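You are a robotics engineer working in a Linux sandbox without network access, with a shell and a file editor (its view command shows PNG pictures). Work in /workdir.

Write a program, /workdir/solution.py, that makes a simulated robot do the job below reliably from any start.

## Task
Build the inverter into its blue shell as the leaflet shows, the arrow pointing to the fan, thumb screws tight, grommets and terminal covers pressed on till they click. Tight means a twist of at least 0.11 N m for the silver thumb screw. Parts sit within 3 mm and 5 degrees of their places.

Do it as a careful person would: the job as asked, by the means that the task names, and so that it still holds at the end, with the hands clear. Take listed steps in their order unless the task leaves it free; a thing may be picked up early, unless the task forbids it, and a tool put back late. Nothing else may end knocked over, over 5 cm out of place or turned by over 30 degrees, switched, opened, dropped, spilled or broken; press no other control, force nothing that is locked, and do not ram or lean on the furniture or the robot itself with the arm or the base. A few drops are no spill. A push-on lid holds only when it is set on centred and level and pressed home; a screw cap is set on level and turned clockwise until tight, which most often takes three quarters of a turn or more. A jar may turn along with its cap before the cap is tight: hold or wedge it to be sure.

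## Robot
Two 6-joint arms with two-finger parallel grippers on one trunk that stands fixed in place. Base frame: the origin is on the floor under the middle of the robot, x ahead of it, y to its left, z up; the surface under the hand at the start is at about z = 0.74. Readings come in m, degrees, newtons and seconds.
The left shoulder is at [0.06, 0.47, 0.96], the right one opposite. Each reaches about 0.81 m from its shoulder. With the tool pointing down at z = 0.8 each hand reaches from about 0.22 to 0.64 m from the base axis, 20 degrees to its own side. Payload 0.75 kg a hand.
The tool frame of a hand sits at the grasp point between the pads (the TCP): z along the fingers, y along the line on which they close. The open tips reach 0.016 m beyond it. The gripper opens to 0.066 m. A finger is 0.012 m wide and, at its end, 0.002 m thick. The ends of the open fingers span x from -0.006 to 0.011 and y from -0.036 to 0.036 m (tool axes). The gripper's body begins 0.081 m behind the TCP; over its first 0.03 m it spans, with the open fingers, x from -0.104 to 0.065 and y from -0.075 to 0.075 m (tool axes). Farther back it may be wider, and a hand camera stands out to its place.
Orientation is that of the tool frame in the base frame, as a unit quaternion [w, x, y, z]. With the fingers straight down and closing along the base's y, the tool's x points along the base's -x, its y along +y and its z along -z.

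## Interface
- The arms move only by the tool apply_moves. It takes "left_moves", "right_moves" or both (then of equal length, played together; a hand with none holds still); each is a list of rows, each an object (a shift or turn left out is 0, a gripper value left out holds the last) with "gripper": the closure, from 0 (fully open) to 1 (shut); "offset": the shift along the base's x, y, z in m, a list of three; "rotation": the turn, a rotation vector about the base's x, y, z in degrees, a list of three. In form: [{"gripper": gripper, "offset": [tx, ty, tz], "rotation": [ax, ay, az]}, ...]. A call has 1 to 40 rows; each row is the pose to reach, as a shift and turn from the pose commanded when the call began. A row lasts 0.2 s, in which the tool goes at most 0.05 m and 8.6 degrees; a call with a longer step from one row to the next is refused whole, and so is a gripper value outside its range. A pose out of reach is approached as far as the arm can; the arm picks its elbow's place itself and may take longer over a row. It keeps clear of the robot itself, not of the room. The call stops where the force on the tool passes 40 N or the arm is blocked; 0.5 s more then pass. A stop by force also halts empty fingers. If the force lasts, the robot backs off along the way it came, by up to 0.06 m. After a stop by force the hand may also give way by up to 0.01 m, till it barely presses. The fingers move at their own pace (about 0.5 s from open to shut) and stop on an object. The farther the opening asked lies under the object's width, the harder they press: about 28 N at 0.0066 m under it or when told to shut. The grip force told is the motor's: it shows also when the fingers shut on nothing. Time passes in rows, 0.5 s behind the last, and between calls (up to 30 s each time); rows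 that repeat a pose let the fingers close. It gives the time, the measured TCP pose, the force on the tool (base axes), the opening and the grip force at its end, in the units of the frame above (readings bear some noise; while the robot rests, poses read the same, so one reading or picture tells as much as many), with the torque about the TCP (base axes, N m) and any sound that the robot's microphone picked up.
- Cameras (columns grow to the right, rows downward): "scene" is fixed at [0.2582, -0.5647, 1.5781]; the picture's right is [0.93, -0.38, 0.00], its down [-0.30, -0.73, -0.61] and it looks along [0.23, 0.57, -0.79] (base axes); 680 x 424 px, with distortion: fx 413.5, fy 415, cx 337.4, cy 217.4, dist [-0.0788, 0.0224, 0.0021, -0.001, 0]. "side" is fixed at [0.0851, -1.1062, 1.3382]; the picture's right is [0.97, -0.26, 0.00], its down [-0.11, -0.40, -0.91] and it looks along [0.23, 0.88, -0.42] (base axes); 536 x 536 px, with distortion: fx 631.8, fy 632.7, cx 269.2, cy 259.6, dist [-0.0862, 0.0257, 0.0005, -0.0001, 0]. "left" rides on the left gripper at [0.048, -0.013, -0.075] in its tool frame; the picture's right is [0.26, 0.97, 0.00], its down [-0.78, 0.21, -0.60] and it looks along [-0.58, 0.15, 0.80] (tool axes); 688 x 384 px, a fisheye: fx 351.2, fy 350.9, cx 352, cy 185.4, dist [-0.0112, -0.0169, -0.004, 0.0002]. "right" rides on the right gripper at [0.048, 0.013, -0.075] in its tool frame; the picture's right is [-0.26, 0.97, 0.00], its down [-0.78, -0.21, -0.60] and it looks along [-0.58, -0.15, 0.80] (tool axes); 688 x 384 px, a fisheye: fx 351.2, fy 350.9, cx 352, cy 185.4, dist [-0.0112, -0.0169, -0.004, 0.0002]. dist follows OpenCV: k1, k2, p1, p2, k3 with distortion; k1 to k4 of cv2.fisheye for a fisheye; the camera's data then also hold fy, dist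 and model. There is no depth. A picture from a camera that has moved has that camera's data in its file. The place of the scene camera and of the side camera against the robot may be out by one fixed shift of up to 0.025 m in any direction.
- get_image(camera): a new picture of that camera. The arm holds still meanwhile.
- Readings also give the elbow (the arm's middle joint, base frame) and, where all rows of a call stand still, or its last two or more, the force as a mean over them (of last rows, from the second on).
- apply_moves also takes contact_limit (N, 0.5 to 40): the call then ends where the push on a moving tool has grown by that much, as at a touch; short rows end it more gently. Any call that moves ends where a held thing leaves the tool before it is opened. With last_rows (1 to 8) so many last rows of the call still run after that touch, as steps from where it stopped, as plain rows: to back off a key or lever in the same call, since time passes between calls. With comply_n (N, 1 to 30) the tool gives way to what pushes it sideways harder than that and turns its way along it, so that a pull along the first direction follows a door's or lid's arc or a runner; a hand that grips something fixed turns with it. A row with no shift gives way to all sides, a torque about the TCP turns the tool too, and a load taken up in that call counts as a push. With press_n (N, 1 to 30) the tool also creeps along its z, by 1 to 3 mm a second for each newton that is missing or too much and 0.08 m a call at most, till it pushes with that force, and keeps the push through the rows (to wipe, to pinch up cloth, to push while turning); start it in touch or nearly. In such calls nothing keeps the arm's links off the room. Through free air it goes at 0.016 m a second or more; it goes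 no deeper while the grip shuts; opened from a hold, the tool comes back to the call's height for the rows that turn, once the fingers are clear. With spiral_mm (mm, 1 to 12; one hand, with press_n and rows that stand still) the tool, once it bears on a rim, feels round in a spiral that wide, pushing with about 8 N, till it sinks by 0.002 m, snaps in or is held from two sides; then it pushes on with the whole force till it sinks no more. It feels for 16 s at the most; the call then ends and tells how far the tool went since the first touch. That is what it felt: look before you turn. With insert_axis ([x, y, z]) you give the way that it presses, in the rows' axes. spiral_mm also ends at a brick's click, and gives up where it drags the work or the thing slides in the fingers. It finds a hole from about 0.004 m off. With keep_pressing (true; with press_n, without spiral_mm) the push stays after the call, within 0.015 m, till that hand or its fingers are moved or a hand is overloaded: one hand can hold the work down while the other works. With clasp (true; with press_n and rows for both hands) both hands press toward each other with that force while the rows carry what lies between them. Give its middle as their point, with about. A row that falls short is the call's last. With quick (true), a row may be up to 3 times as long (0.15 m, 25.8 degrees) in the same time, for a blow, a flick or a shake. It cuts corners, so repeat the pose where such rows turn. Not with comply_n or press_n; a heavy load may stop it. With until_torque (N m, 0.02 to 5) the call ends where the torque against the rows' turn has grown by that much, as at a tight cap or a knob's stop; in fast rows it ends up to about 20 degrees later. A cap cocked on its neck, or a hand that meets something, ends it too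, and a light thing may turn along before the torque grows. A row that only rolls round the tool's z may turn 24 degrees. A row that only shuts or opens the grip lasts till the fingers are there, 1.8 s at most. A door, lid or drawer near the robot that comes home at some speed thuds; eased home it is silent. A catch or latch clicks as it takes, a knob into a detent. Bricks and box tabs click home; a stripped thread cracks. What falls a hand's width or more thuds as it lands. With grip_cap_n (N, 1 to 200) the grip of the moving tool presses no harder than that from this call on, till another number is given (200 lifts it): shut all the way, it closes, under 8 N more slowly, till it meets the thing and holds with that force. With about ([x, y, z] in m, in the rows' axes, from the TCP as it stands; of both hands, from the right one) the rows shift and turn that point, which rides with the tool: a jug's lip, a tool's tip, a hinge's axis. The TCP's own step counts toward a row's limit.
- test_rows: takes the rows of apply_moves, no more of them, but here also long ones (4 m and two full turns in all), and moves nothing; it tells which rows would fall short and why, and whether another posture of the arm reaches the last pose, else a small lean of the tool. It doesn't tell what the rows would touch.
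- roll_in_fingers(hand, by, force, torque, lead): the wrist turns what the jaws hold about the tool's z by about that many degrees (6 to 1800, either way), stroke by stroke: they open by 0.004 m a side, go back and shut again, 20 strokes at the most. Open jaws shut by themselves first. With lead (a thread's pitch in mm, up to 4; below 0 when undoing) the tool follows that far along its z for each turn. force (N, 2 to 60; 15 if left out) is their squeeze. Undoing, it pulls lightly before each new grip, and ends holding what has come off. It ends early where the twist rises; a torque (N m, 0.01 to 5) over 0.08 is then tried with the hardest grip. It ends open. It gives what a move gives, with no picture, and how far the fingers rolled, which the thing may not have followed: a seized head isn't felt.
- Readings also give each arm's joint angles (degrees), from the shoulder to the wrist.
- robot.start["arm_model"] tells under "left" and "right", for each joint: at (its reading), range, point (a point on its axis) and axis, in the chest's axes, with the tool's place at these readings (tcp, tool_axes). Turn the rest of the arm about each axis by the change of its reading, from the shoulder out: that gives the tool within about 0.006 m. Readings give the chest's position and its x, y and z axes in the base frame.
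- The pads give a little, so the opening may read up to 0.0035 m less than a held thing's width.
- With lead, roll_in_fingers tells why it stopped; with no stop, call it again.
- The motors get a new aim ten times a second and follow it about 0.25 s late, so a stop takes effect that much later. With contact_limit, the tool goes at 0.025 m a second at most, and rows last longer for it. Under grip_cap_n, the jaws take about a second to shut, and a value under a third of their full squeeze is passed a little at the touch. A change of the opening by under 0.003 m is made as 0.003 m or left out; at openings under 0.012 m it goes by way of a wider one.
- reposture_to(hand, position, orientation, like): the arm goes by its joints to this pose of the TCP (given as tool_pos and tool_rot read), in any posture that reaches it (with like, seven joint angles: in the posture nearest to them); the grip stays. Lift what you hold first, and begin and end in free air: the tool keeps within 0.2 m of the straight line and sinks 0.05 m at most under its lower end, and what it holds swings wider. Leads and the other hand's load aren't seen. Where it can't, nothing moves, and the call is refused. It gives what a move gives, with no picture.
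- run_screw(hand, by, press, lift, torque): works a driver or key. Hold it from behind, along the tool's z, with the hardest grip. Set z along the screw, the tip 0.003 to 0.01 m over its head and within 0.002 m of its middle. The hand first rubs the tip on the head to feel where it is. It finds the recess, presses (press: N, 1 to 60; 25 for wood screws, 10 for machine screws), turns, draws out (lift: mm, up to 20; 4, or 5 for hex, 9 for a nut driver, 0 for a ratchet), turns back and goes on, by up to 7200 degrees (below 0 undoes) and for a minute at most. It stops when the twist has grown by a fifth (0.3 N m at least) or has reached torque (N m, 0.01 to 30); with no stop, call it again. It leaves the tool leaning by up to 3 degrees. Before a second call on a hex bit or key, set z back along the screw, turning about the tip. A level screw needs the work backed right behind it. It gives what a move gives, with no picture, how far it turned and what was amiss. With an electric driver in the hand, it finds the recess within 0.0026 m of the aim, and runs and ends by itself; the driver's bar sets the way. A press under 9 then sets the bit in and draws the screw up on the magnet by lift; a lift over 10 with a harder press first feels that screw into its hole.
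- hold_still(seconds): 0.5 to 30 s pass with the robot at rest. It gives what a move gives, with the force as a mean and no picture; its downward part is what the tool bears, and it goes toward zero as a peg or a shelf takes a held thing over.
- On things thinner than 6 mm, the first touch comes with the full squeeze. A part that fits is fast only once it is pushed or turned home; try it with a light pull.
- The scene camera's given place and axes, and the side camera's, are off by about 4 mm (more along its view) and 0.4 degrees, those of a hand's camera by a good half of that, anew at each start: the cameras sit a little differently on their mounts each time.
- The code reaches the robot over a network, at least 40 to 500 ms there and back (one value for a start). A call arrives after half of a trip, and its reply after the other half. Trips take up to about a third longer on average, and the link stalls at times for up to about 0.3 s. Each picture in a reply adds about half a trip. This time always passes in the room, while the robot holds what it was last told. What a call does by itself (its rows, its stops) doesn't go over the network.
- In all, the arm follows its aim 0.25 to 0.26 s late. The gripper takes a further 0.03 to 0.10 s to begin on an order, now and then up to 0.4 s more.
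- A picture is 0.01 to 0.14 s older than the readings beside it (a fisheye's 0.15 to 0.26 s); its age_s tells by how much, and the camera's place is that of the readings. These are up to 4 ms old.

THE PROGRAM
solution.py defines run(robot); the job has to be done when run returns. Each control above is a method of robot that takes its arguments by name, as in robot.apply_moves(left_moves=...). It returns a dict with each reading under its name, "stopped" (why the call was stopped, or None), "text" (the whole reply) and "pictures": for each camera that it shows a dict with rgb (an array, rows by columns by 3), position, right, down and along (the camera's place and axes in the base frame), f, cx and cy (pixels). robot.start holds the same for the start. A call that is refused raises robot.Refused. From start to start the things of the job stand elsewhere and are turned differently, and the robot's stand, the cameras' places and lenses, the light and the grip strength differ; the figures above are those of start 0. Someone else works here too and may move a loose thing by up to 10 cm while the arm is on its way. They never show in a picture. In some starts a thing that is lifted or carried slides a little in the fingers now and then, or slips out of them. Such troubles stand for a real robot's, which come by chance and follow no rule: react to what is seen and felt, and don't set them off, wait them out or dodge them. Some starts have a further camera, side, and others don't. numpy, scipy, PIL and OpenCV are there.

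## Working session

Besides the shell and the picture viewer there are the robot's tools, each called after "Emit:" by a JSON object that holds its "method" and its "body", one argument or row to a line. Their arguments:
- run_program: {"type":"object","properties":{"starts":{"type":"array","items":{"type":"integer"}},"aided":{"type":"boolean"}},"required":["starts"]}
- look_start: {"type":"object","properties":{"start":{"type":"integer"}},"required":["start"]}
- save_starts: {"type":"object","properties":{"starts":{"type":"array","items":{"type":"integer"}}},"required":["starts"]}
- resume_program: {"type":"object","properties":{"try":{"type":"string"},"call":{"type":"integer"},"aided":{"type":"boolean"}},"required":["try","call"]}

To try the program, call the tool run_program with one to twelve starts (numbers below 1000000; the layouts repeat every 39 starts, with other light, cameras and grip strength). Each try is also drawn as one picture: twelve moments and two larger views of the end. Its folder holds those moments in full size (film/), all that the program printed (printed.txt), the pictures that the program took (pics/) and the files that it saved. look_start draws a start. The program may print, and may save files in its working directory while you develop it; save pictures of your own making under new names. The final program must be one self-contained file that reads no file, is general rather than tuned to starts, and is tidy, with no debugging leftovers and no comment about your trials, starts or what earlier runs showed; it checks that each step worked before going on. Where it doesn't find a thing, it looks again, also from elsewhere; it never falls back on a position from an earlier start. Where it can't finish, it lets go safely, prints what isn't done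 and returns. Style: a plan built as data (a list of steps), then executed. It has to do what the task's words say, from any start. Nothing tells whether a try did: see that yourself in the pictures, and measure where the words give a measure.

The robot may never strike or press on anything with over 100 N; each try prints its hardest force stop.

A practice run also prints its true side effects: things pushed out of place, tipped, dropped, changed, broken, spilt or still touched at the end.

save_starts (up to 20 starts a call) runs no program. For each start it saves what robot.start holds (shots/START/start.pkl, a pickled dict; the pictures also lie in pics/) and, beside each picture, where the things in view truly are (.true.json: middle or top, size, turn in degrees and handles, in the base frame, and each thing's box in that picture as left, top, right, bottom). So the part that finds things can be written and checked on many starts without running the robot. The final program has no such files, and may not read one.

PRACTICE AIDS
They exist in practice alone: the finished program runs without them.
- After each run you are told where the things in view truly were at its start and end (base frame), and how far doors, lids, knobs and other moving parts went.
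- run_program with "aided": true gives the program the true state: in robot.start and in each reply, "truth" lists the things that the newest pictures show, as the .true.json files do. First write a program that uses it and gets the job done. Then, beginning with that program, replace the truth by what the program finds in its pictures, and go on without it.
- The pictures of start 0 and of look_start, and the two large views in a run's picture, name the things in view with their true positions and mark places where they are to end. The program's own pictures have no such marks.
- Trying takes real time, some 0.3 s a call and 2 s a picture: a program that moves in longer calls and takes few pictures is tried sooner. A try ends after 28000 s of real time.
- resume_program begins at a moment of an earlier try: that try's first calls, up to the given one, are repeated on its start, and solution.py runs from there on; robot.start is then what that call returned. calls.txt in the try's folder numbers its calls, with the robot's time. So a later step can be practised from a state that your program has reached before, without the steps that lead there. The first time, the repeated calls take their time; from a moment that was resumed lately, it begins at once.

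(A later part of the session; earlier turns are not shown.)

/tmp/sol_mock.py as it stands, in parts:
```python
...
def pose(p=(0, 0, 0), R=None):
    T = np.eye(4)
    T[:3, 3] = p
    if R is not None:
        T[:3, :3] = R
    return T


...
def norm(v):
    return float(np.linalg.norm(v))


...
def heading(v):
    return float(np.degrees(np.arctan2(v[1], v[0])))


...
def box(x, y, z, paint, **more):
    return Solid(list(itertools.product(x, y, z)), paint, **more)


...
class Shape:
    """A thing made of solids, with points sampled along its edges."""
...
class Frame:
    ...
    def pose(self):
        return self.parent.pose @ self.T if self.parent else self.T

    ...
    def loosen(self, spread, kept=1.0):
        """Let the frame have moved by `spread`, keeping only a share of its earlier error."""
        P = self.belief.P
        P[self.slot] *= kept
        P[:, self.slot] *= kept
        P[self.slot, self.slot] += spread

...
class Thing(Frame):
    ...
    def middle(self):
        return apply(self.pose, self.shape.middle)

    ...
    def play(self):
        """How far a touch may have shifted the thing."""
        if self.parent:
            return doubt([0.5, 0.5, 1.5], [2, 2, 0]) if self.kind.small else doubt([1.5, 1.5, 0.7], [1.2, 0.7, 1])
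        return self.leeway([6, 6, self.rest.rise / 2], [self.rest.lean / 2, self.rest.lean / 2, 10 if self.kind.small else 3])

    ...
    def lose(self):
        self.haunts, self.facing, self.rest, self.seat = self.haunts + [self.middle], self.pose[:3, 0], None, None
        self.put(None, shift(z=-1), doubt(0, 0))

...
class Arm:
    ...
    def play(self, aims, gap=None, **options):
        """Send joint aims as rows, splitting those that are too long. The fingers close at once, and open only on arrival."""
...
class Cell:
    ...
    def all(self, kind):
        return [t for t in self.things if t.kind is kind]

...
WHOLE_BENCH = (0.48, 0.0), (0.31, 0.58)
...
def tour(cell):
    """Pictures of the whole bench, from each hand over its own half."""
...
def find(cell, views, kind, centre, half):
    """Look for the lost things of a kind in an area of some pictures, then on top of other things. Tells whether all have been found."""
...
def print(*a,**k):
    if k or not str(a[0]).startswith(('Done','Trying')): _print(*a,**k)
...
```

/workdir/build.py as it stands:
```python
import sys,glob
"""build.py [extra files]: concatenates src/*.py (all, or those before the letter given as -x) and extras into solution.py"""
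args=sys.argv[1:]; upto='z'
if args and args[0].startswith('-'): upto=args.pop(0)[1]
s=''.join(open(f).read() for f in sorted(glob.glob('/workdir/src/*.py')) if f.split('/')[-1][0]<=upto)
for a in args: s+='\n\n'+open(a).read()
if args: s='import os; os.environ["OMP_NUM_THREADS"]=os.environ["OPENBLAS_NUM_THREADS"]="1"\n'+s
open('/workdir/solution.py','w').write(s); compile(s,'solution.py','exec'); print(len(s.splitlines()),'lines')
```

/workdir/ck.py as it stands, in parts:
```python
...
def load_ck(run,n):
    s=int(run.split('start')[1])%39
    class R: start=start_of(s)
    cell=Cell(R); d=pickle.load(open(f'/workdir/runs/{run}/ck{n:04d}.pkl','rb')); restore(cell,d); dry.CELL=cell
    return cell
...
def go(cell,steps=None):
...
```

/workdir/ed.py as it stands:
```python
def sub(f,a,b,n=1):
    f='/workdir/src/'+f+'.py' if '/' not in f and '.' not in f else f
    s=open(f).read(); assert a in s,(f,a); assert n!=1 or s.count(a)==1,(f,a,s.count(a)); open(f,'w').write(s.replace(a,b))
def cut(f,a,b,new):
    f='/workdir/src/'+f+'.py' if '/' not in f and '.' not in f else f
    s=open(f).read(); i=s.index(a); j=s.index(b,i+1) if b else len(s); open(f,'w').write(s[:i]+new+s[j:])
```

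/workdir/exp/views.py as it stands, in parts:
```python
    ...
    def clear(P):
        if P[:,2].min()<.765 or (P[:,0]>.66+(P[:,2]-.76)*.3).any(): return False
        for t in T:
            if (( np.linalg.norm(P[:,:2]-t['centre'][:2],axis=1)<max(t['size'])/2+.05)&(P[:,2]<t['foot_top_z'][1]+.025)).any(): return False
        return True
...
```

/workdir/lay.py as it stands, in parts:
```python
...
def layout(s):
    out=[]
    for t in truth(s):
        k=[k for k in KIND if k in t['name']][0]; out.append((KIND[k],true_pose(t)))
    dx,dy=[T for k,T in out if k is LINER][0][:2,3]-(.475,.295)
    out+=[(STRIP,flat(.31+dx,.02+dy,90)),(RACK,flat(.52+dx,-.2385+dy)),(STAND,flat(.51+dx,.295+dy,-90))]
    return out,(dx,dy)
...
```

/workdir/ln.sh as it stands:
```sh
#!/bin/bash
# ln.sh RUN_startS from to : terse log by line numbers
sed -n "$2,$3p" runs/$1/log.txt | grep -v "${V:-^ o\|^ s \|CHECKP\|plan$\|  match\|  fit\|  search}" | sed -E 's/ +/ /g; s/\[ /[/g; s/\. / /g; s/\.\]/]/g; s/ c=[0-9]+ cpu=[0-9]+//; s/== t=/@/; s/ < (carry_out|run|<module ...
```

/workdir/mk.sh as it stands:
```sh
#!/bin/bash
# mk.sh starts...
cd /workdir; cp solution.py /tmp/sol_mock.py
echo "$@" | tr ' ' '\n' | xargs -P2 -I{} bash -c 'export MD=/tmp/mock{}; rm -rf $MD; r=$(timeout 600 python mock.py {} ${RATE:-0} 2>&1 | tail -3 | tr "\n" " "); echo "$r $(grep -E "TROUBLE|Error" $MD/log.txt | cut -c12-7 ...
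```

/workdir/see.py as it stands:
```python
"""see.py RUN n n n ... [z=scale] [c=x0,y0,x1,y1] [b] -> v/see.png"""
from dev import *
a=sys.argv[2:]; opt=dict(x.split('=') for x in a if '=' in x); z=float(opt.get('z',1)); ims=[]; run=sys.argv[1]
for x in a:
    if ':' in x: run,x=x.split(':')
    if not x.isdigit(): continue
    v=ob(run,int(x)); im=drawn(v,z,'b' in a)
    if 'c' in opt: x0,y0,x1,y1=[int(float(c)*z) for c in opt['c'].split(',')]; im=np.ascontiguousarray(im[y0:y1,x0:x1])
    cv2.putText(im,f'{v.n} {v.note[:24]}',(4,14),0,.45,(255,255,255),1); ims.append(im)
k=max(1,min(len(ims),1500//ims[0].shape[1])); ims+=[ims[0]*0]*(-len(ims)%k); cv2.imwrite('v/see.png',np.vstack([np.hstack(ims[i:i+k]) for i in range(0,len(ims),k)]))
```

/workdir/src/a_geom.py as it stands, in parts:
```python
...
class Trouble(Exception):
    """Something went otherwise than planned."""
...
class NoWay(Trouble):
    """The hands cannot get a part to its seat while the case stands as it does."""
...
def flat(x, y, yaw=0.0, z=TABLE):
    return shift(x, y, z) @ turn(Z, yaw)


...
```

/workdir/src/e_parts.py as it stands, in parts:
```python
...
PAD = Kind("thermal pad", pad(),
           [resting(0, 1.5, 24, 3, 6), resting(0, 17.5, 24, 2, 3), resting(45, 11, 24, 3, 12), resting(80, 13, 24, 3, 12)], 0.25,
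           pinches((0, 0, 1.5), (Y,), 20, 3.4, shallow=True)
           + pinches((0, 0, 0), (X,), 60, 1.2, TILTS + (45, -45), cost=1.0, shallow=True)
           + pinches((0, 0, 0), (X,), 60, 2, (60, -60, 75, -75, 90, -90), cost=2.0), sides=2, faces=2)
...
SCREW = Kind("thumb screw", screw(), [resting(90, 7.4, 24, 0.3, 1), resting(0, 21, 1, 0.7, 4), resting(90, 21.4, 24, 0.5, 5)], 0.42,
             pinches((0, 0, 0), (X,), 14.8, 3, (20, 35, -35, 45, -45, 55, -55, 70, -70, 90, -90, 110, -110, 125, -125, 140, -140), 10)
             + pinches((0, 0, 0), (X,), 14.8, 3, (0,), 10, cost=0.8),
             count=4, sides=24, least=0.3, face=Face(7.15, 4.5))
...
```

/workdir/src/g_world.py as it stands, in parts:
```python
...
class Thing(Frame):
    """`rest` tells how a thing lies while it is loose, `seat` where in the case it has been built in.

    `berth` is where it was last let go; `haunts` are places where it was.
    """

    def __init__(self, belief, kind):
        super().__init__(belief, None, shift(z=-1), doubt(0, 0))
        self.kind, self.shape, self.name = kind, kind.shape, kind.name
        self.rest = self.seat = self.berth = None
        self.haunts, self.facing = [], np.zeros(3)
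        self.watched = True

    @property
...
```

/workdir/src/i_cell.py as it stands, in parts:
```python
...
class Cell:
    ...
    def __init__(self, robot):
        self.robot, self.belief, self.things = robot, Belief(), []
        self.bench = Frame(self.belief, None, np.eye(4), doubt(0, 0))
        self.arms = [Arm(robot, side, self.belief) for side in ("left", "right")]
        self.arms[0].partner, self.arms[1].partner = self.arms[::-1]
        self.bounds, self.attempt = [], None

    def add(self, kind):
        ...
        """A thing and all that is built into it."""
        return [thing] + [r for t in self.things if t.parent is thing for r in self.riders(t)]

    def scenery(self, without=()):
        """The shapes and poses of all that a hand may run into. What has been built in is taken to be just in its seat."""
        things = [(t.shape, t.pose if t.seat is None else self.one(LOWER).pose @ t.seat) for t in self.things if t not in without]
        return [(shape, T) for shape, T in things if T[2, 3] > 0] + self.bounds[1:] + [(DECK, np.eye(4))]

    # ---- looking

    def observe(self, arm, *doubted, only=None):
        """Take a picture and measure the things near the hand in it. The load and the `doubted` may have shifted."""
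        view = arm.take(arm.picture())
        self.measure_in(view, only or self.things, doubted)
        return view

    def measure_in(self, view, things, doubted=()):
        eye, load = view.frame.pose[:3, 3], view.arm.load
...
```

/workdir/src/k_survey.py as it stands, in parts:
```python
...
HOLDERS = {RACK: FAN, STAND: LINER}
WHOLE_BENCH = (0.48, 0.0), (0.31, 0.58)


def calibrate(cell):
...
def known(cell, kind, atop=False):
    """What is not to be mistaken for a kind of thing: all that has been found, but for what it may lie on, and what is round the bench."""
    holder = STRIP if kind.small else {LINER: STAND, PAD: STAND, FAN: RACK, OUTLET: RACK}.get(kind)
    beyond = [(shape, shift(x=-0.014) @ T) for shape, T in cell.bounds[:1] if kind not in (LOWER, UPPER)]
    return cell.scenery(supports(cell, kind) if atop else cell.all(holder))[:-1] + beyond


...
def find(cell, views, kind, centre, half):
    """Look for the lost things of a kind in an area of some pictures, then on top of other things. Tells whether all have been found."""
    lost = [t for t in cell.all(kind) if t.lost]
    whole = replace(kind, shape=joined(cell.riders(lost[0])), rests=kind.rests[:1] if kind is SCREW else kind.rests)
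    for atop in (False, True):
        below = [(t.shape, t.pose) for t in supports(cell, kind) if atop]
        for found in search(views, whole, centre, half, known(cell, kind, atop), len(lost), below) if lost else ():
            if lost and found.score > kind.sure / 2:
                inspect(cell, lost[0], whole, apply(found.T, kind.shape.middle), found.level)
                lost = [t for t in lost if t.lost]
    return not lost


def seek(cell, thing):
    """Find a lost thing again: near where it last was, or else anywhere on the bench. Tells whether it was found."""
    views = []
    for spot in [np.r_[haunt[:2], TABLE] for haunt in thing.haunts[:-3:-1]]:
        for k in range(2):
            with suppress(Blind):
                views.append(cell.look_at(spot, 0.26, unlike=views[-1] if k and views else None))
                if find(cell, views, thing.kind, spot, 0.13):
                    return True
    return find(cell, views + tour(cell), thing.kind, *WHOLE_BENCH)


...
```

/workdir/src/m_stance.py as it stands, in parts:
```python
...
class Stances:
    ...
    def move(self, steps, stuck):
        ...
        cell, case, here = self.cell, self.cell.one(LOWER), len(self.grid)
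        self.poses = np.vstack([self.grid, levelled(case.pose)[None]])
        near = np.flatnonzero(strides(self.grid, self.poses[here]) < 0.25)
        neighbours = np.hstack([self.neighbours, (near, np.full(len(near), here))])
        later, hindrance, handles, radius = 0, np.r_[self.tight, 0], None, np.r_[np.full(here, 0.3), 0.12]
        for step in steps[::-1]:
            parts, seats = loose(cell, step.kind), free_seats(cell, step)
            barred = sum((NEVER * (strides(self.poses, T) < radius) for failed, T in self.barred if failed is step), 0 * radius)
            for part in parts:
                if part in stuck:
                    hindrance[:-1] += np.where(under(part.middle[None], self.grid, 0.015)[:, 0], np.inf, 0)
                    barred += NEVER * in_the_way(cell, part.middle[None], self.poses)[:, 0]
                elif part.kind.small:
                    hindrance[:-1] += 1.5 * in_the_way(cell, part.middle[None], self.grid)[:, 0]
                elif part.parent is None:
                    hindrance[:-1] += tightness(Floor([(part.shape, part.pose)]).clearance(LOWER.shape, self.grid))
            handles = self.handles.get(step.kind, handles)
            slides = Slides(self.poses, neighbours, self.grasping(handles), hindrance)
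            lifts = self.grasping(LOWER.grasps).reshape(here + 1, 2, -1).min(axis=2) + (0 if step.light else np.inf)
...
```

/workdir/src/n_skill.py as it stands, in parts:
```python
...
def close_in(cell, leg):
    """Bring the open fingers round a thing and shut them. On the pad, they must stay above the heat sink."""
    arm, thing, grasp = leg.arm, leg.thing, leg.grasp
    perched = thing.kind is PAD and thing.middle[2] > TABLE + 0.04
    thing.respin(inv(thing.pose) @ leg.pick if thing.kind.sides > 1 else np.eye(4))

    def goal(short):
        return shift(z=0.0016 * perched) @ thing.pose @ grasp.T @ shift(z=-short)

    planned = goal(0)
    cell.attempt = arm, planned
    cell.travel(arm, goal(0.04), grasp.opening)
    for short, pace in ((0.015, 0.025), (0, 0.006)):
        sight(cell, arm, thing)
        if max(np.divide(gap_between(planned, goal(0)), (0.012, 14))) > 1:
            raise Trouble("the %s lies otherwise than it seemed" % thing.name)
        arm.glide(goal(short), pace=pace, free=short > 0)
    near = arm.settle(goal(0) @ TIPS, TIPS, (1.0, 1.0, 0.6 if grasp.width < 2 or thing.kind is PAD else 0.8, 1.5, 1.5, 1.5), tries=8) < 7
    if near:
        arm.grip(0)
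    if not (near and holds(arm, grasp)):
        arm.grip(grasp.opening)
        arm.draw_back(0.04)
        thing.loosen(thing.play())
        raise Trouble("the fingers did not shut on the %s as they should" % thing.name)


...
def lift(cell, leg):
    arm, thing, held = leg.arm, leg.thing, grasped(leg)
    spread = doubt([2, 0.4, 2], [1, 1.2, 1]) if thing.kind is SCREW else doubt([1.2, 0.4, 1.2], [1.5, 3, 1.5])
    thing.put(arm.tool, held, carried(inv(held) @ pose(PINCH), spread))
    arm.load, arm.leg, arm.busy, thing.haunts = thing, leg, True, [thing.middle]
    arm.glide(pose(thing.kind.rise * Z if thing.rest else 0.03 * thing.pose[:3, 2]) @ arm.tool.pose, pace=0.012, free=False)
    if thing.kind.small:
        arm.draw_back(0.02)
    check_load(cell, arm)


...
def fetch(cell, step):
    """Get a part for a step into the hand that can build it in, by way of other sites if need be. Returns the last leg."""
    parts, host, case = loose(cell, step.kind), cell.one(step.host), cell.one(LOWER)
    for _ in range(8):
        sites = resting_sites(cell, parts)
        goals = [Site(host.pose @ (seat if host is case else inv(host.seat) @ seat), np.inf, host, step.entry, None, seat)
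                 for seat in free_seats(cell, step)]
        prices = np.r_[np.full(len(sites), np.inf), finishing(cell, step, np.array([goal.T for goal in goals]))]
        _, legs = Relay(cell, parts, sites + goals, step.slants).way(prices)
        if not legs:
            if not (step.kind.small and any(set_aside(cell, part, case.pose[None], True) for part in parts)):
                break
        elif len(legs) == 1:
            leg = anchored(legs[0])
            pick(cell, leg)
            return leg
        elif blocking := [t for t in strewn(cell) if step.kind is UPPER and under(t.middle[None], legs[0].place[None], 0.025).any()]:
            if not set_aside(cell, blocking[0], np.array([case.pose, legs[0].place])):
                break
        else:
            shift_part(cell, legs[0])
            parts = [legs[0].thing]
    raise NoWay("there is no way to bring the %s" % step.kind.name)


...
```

```bash
cd /workdir; sed -n 74,98p runs/047_start95/log.txt | cut -c1-230; python see.py 047_start95 $(sed -n 91,98p runs/047_start95/log.txt | grep -o "^ o[0-9]*" | tr -d ' o' | tr '\n' ' ') 17 18
```

```text
  -> gro3[370.  91. 749.] y0 t0 true[374.  94. 749.] y-154.0 t0
  search thumb screw 0.93/467@0.441,0.037 0.91/463@0.499,-0.112 0.69/212@0.382,-0.023 0.60/101@0.800,-0.106 0.56/101@0.704,-0.240
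== t=145 c=57 cpu=33 inspect thumb screw [436.6  32.7 747.4] -0.0
 o27 r low:0.92/0.7 strip:0.96/0.4 gro0:0.62/0.4 gro1:0.78/0.9 | 
  match thumb screw 0.95
  fit [0.62] []
  -> scr0[436.  32. 747.] y149 t90 true[441.  36. 747.] y-123.0 t90
== t=151 c=59 cpu=34 inspect thumb screw [ 492.9 -110.1  747.4] -0.0
 o28 r low:0.96/0.5 strip:1.00/0.4 up:0.95/0.7 rack:0.97/0.9 fan:0.54/0.9 red:1.00/0.7 gro0:0.88/0.4 | gro1:0.52(42)
  match thumb screw 0.93
  fit [0.53] []
  -> scr1[ 492. -111.  747.] y84 t90 true[ 498. -107.  747.] y176.0 t90
== t=155 c=61 cpu=34 inspect thumb screw [376.  -20.2 747.4] -0.0
 o29 r low:1.00/1.1 strip:1.00/0.9 scr0:0.62/0.9 scr1:0.57/0.6 gro0:0.86/0.5 gro1:0.69/0.9 | 
  match thumb screw 0.88
  fit [0.68] []
  -> scr2[378. -23. 747.] y63 t90 true[383. -19. 747.] y151.0 t90
== t=159 c=63 cpu=35 inspect thumb screw [ 795.3 -101.9  747.4] -0.0
 o30 r low:0.85/1.8 rack:0.63/1.2 | 
  match thumb screw 0.85
  fit [0.3] []
 o31 r low:0.86/0.7 | 
  match thumb screw 0.82
  fit [0.42] []
  -> scr3[ 797. -101.  747.] y166 t90 true[ 710. -232.  747.] y108.0 t90
```

View /workdir/v/see.png

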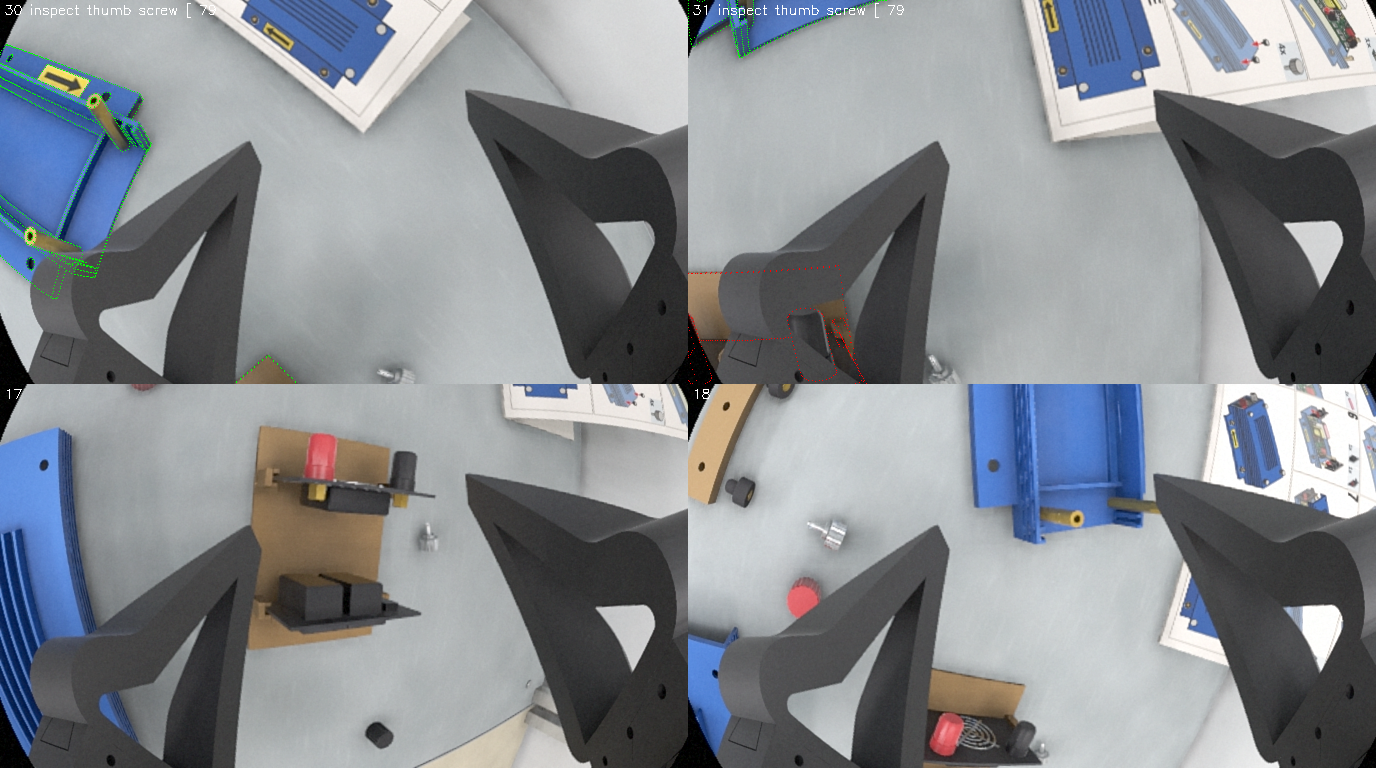

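```bash
cd /workdir; cat > /tmp/q.py <<'E'
from ck import *
R=[]
for s in range(39):
    L,_=layout(s)
    R+=[(round(min(norm(T[:2,3]-(0.06,y)) for y in (.47,-.47)),3),s,k.name) for k,T in L if k.small or k is PAD]
print(sorted(R)[-8:])
cell=load_ck('047_start82',1149)
for t in cell.all(SCREW): print(t.pose[:3,3],heading(t.pose[:3,2]),t.seat is not None,t.haunts)
go(cell)
E
PYTHONPATH=$PYTHONPATH:. python /tmp/q.py; ./ln.sh 047_start82 808 880
```

```text
[(0.692, 17, 'thumb screw'), (0.703, 4, 'thumb screw'), (0.708, 25, 'grommet'), (0.711, 14, 'thumb screw'), (0.712, 26, 'thumb screw'), (0.722, 30, 'grommet'), (0.724, 32, 'black cover'), (0.73, 34, 'black cover')]
[0.41 0.14 0.81] 99.00705636027902 True [array([ 0.47, -0.25,  0.75])]
[ 0.61 -0.03  0.75] -16.432000509041675 False []
[ 0.41 -0.06  0.81] -130.6801518253319 True [array([ 0.33, -0.09,  0.75])]
[0.49 0.14 0.81] 131.11528313607744 True [array([0.53, 0.26, 0.75])]
11s NOWAY <dragL 0.50,0.08/90 0.4,0.4> [scrR*>0.36,-0.08 1.2,0.6] NOWAY <dragL 0.46,0.20/90 0.4,0.3> scrR55:0.6,1.2(sh60 el56) redR45:0.7,0.7(sh57 el60) blaR45:0.6,0.6(sh55 el64)
 located low[449 42 777] y90 t0 -> low[448 43 777] y90 t0 true[450 43 769] y90 t0
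@2303 slide to [0.5 0.1] 90 4
@2303 take low[448 43 777] y90 t0 left tilt 0 w 41.6 q [43.5 46.8 63 1.9 69.9 135.8]
 shut 41.6 [-0.5 -0.2 0.5 -0.3 0.1 -0.1] low[448 43 777] y90 t0 true[450 43 769] y90 t0
 located low[491 75 776] y88 t0 -> low[492 75 776] y88 t0 true[493 75 769] y89 t0
 slid low[492 75 776] y88 t0 true[493 75 769] y89 t0
@2335 take scr1[602 -33 747] y74 t90 right tilt -132 w 0 q [34.1 64.2 51 33.5 29.8 -46.5]
 shut 21.1 [-0.6 0.1 0.6 -0.1 0.2 -0.1] scr1[602 -33 747] y82 t90 true[605 -32 747] y167 t90
 inhand 21.1 [1.1 0 0.7 2.6 -0.2 -7.1]
@2361 bring scr1 to bench [365 -85 747.4] q [71 48.4 90.3 -63.2 58.7 131.3]
 entered 0.0 [0.3 0.2 -0.2 -0.1 0.4 -0.4] F [0.9 0.1 -0.4] gap 21.1
 sunk True [0.4 0.1 -0.2 -0.1 0.4 -0.5] F [0.9 0.1 -0.4] gap 21.1
@2382 seek scr1
@2391 inspect thumb screw [285.1 -78.7 747.4] -0.0
 -> scr1 lost true[368 -78 747] y169 t90
@2404 inspect thumb screw [364.8 -77.9 747.4] -0.0
 -> scr1[366 -77 747] y-11 t90 true[368 -78 747] y169 t90
 sought scr1[366 -77 747] y-11 t90 true[368 -78 747] y169 t90
 TROUBLE ('there is no way to bring ',) @ fetch
 located low[492 75 776] y89 t0 -> low[492 75 776] y89 t0 true[493 75 769] y89 t0
@2416 slide to [0.5 0.2] 15 7
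@2416 take low[492 75 776] y89 t0 left tilt 0 w 41.6 q [38.4 50.6 55.4 2.2 73.7 -51 ]
 shut 41.6 [0.3 -0.6 0 -0.2 0 0.2] low[492 75 776] y89 t0 true[493 75 769] y89 t0
 located low[508 154 776] y20 t0 -> low[510 155 776] y20 t0 true[512 155 769] y20 t0
 slid low[510 155 776] y20 t0 true[512 155 769] y20 t0
@2459 take scr1[366 -77 747] y-11 t90 right tilt 55 w 14.8 q [43.9 35.1 110.3 75.8 19.8 -102.9]
 shut 13.3 [-0.2 -0.3 0.1 0.2 0 0.1] scr1[366 -77 747] y169 t90 true[368 -78 747] y169 t90
 inhand 13.3 [0 0.5 -0.6 -0.3 -0.1 0 ]
@2483 bring scr1 to seat [428.7 85.2 808.9] q [44.6 55.5 65.2 70.4 42.2 83.1]
 touch [0 0 -0.1] scr1[435 87 823] y5 t1 true[430 84 829] y-70 t0
 bore [0 0.4] expected [0.2 0.3] a22 d126
```

View /workdir/v/ck.png

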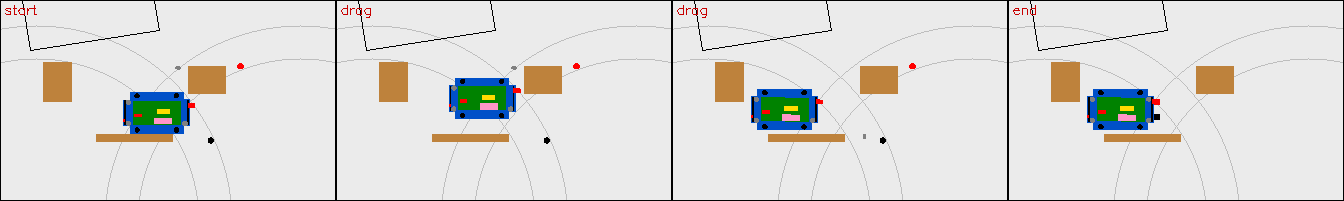

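```bash
cd /workdir; cat > /tmp/e1.py <<'E'
from ed import *
sub('g_world','''    `berth` is where it was last let go; `haunts` are places where it was.''','''    `berth` is where it was last let go; `haunts` are places where it was; `misses` counts the vain tries to take it.''')
sub('g_world','''        self.watched = True
''','''        self.watched, self.misses = True, 0
''')
sub('i_cell','''        self.bounds, self.attempt = [], None
''','''        self.bounds, self.decoys, self.attempt = [], [], None
''')
sub('i_cell','''    # ---- looking
''','''    def miss(self, thing):
        """Note that a thing could not be had. In the end, a small one is taken for a decoy and looked for elsewhere."""
        thing.misses += 1
        if thing.kind.small and thing.rest and thing.misses % 3 == 0:
            self.decoys.append((DECOY, flat(*thing.middle[:2], 0)))
            thing.lose()

    # ---- looking
''')
sub('i_cell','''GAZES = ''','''DECOY = Shape([box((-20, 20), (-20, 20), (0, 15), "any")])
GAZES = ''')
sub('k_survey','''cell.all(holder))[:-1] + beyond''','''cell.all(holder))[:-1] + beyond + cell.decoys''')
sub('k_survey','''            if lost and found.score > kind.sure / 2:
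''','''            if lost and found.score > kind.sure / 2 and min(norm((found.T[:3, 3] - arm.chain.shoulder)[:2]) for arm in cell.arms) < FARTHEST:
''')
sub('k_survey','''WHOLE_BENCH = (0.48, 0.0), (0.31, 0.58)
''','''WHOLE_BENCH = (0.48, 0.0), (0.31, 0.58)
FARTHEST = 0.78  # from a shoulder, at which anything could be taken
''')
sub('k_survey','''    return find(cell, views + tour(cell), thing.kind, *WHOLE_BENCH)
''','''    views += tour(cell)
    if cell.decoys and find(cell, views, thing.kind, *WHOLE_BENCH):
        return True
    cell.decoys.clear()
    return find(cell, views, thing.kind, *WHOLE_BENCH)
''')
sub('n_skill','''        thing.loosen(thing.play())
        raise Trouble("the fingers did not shut''','''        thing.loosen(thing.play())
        cell.miss(thing)
        raise Trouble("the fingers did not shut''')
sub('n_skill','''    arm.load, arm.leg, arm.busy, thing.haunts = thing, leg, True, [thing.middle]
''','''    arm.load, arm.leg, arm.busy, thing.haunts, thing.misses = thing, leg, True, [thing.middle], 0
''')
sub('n_skill','''    raise NoWay("there is no way to bring the %s" % step.kind.name)''','''    for part in parts:
        cell.miss(part)
    raise NoWay("there is no way to bring the %s" % step.kind.name)''')
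E
python /tmp/e1.py; python build.py; grep -n "def flat" -A4 src/a_geom.py;  ./ln.sh 047_start82 955 1012
```

```text
3163 lines
104:def flat(x, y, yaw=0.0, z=TABLE):
105-    return shift(x, y, z) @ turn(Z, yaw)
106-
107-
108-def spins(T, count):
 sunk True [-0.9 -0.3 4.2 -0.5 0.1 -0.5] F [1.2 2.8 1.2] gap 17.7
 !! 2765.4 heard: snap
 press 25 5/7:1.8 15/15:-1.7 20/25:-1.4 8/14:-1.2 True
STEP red cover 2780
@2780 take blk[350 -151 749] y15 t0 right tilt 45 w 18.8 q [64.7 52.6 78.5 -36.8 80.9 -36.1]
 shut 17.9 [-0.7 -0.1 -0.5 0 -0.1 -0.3] blk[350 -152 749] y-150 t0 true[352 -152 749] y-20 t0
 inhand 17.9 [0.1 -0.3 0.4 -1.7 0.2 0 ]
@2804 bring blk to seat [372.2 145.6 785.4] q [70.7 60.4 53.1 -47 37.1 93.2]
 TROUBLE ('the case is not where it was',) @ approach < push_on
@2811 put back blk [0.1 -0.4 0.2 -2 0.1 0 ]
@2811 bring blk to bench [435 -15 749.4] q [63 52.8 75.6 -58.4 45.5 105.8]
 entered 0.0 [-1.4 1 0.2 -0.3 0.5 -0.5] F [-2.8 -5.6 0.9] gap 17.9
 sunk True [-1.2 1.1 0.3 -0.3 0.6 -0.4] F [-2.8 -5.6 0.9] gap 17.9
@2830 seek blk
@2839 inspect black cover [433.2 -10.7 749.4] -0.0
 -> blk[433 -11 749] y90 t90 true[435 -11 750] y-90 t90
 sought blk[433 -11 749] y90 t90 true[435 -11 750] y-90 t90
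 located low[503 158 776] y17 t0 -> low[503 158 776] y17 t0 true[504 158 769] y18 t0
@2846 take blk[433 -11 749] y90 t90 right tilt -115 w 0 q [54.5 48.7 75.6 -19.1 34 40.9]
 shut 24.2 [-0.3 0.4 -0.5 0.2 0 -0.3] blk[433 -11 750] y89 t90 true[435 -11 750] y-90 t90
 inhand 24.2 [0 0.8 0 2.2 1.8 -1.3]
@2873 bring blk to bench [400 -85 749.4] q [38.2 45.7 83 34.3 52 -99.6]
 !! 2878.8 stopped in row 19 (right hand): the held thing left the tool
 TROUBLE ('the right hand was stopped in row 19 (right hand): the held thing left the tool',) @ play < steer < go < travel < approach < insert < put_down < shift_part
 located low[503 159 776] y17 t0 -> low[503 158 776] y17 t0 true[504 158 769] y18 t0
@2890 seek blk
```

```bash
cd /workdir; git status 2>/dev/null | head -1; grep -c "def peek" solution.py; sed -n 1012,1135p runs/047_start82/log.txt | grep -A3 "inspect black" | grep -v "^--" | cut -c1-130 | head -40
```

```text
1
== t=2910 c=1436 cpu=303 inspect black cover [382.2  79.4 749.4] -0.0
 o351 r low:0.50/0.7 strip:1.00/0.5 rack:1.00/0.8 fan:0.31/0.5 red:0.70/0.5 gro2:1.00/0.6 | 
  match black cover 0.66
  fit [0.48] []
== t=2932 c=1443 cpu=306 inspect black cover [382.6  80.  749.4] -0.0
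 o354 l low:0.55/0.8 strip:1.00/0.8 rack:0.98/1.2 fan:0.36/0.7 red:0.74/0.8 scr1:0.80/0.7 gro2:0.75/0.9 | 
  match black cover 0.62
  fit [0.45] []
== t=2951 c=1448 cpu=309 inspect black cover [381.  117.5 749.4] -0.0
 o356 l low:0.66/0.6 strip:1.00/0.7 fan:0.58/0.6 red:0.98/0.6 scr1:0.82/0.4 scr2:1.00/0.5 | 
  match black cover 0.94
  fit [] [0.28]
== t=2968 c=1453 cpu=312 inspect black cover [381.3 118.4 749.4] -0.0
 o358 l low:0.64/0.3 strip:0.99/0.2 rack:1.00/0.3 fan:0.42/0.2 red:0.89/0.2 scr1:1.00/0.2 scr2:0.77/0.2 gro2:0.87/0.2 | 
  match black cover 0.61
  fit [0.58] []
== t=3046 c=1494 cpu=322 inspect black cover [382.6 116.9 749.4] -0.0
 o378 l low:0.99/0.8 strip:0.79/0.7 fan:0.67/0.6 red:0.84/0.6 scr2:1.00/0.6 | scr1:0.47(19)
  match black cover 0.93
  fit [] [0.22]
== t=3063 c=1499 cpu=324 inspect black cover [387.  182.  749.4] -0.0
 o380 l low:0.98/0.6 strip:0.99/0.5 fan:0.80/0.5 scr1:0.86/0.5 scr2:1.00/0.4 gro1:0.96/0.5 | 
 o381 l low:0.67/0.8 strip:0.96/0.3 fan:0.73/0.3 red:0.71/0.3 scr2:0.60/0.3 gro1:0.97/0.7 | scr1:0.26(105) gro3:0.17(23)
  match black cover 0.4
== t=3074 c=1503 cpu=326 inspect black cover [383.1  82.8 749.4] -0.0
 o382 l low:0.54/1.0 strip:1.00/0.7 rack:1.00/1.2 fan:0.31/0.7 red:0.79/0.7 scr1:0.65/0.7 gro2:0.91/0.9 | 
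  match black cover 0.69
  fit [0.49] []
== t=3091 c=1508 cpu=329 inspect black cover [387.9 200.6 749.4] -0.0
 o384 l low:0.73/0.4 strip:0.95/0.2 stand:1.00/0.4 fan:0.79/0.3 red:0.82/0.4 scr2:0.82/0.3 gro1:0.97/0.1 | 
  match black cover 0.94
  fit [] [0.28]
== t=3106 c=1513 cpu=331 inspect black cover [576.2 237.1 749.4] -0.0
 o386 l low:0.87/1.0 strip:0.98/1.6 stand:0.98/0.9 scr0:0.93/0.6 gro3:0.94/0.8 | 
  match black cover 0.43
  fit [] [0.3]
== t=3119 c=1517 cpu=333 inspect black cover [390.1 183.1 758.4] 0.009
 o388 l low:0.88/0.1 strip:0.85/0.1 stand:0.98/0.3 fan:0.76/0.1 red:0.89/0.1 scr1:0.95/0.2 scr2:1.00/0.2 gro1:0.99/0.2 | 
  match black cover 0.95
  fit [] [0.39]
```

```bash
cd /workdir; python see.py 047_start82 351 356 358 378
```

```text
(no output)
```

View /workdir/v/see.png

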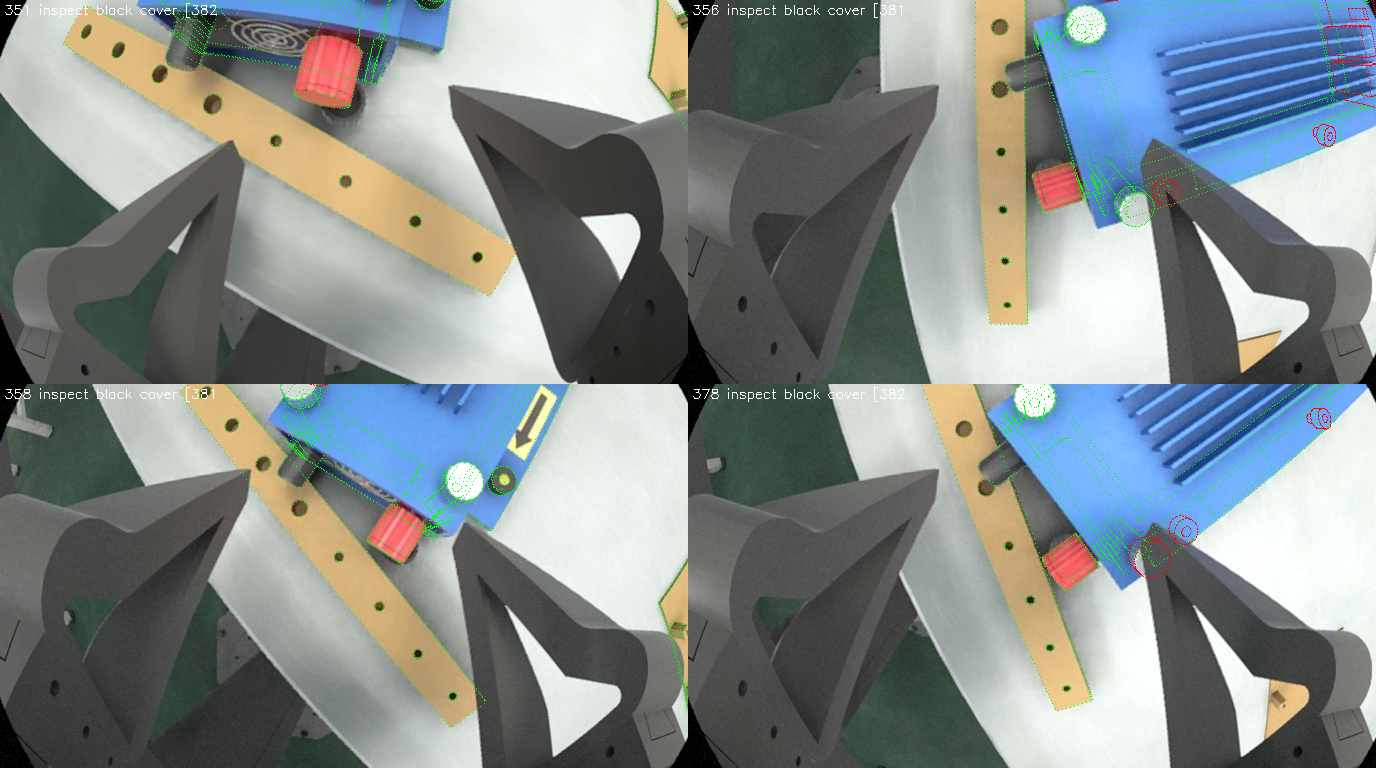

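```bash
cd /workdir; python build.py exp/hook.py; ./mk.sh 3 22; RATE=0.01 ./mk.sh 6 9
```

```text
3384 lines
mock 22: robot 1606 s, real 59 s   2 ('the left hand was stopped by chance',) @ play < wind < tighten 2 ('the right hand was stopped by chance',) @ play < wind < tighte 
mock 3: robot 1762 s, real 69 s   2 ('the left hand was stopped by chance',) @ play < wind < tighten 4 ('the right hand was stopped by chance',) @ play < wind < tighte 
mock 9: robot 1874 s, real 86 s   1 ('the left hand was stopped by chance',) @ play < nudge < settle 1 ('the left hand was stopped by chance',) @ play < steer < go < t 3 ('the left hand was stopped by chance',) @ play < wind < tighten 1 ('the right hand was stopped by chance',) @ play < nudge < settl 1 ('the right hand was stopped by chance',) @ play < spy < push < 1 ('the right hand was stopped by chance',) @ play < steer < glide 2 ('the right hand was stopped by chance',) @ play < wind < tighte 
mock 6: robot 2222 s, real 90 s   1 ('the left hand was stopped by chance',) @ play < grip < close_i 2 ('the left hand was stopped by chance',) @ play < nudge < settle 1 ('the left hand was stopped by chance',) @ play < spy < push < p 1 ('the left hand was stopped by chance',) @ play < steer < go < p 2 ('the left hand was stopped by chance',) @ play < wind < tighten 1 ('the right hand was stopped by chance',) @ play < relax < wind 4 ('the right hand was stopped by chance',) @ play < wind < tighte 
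```

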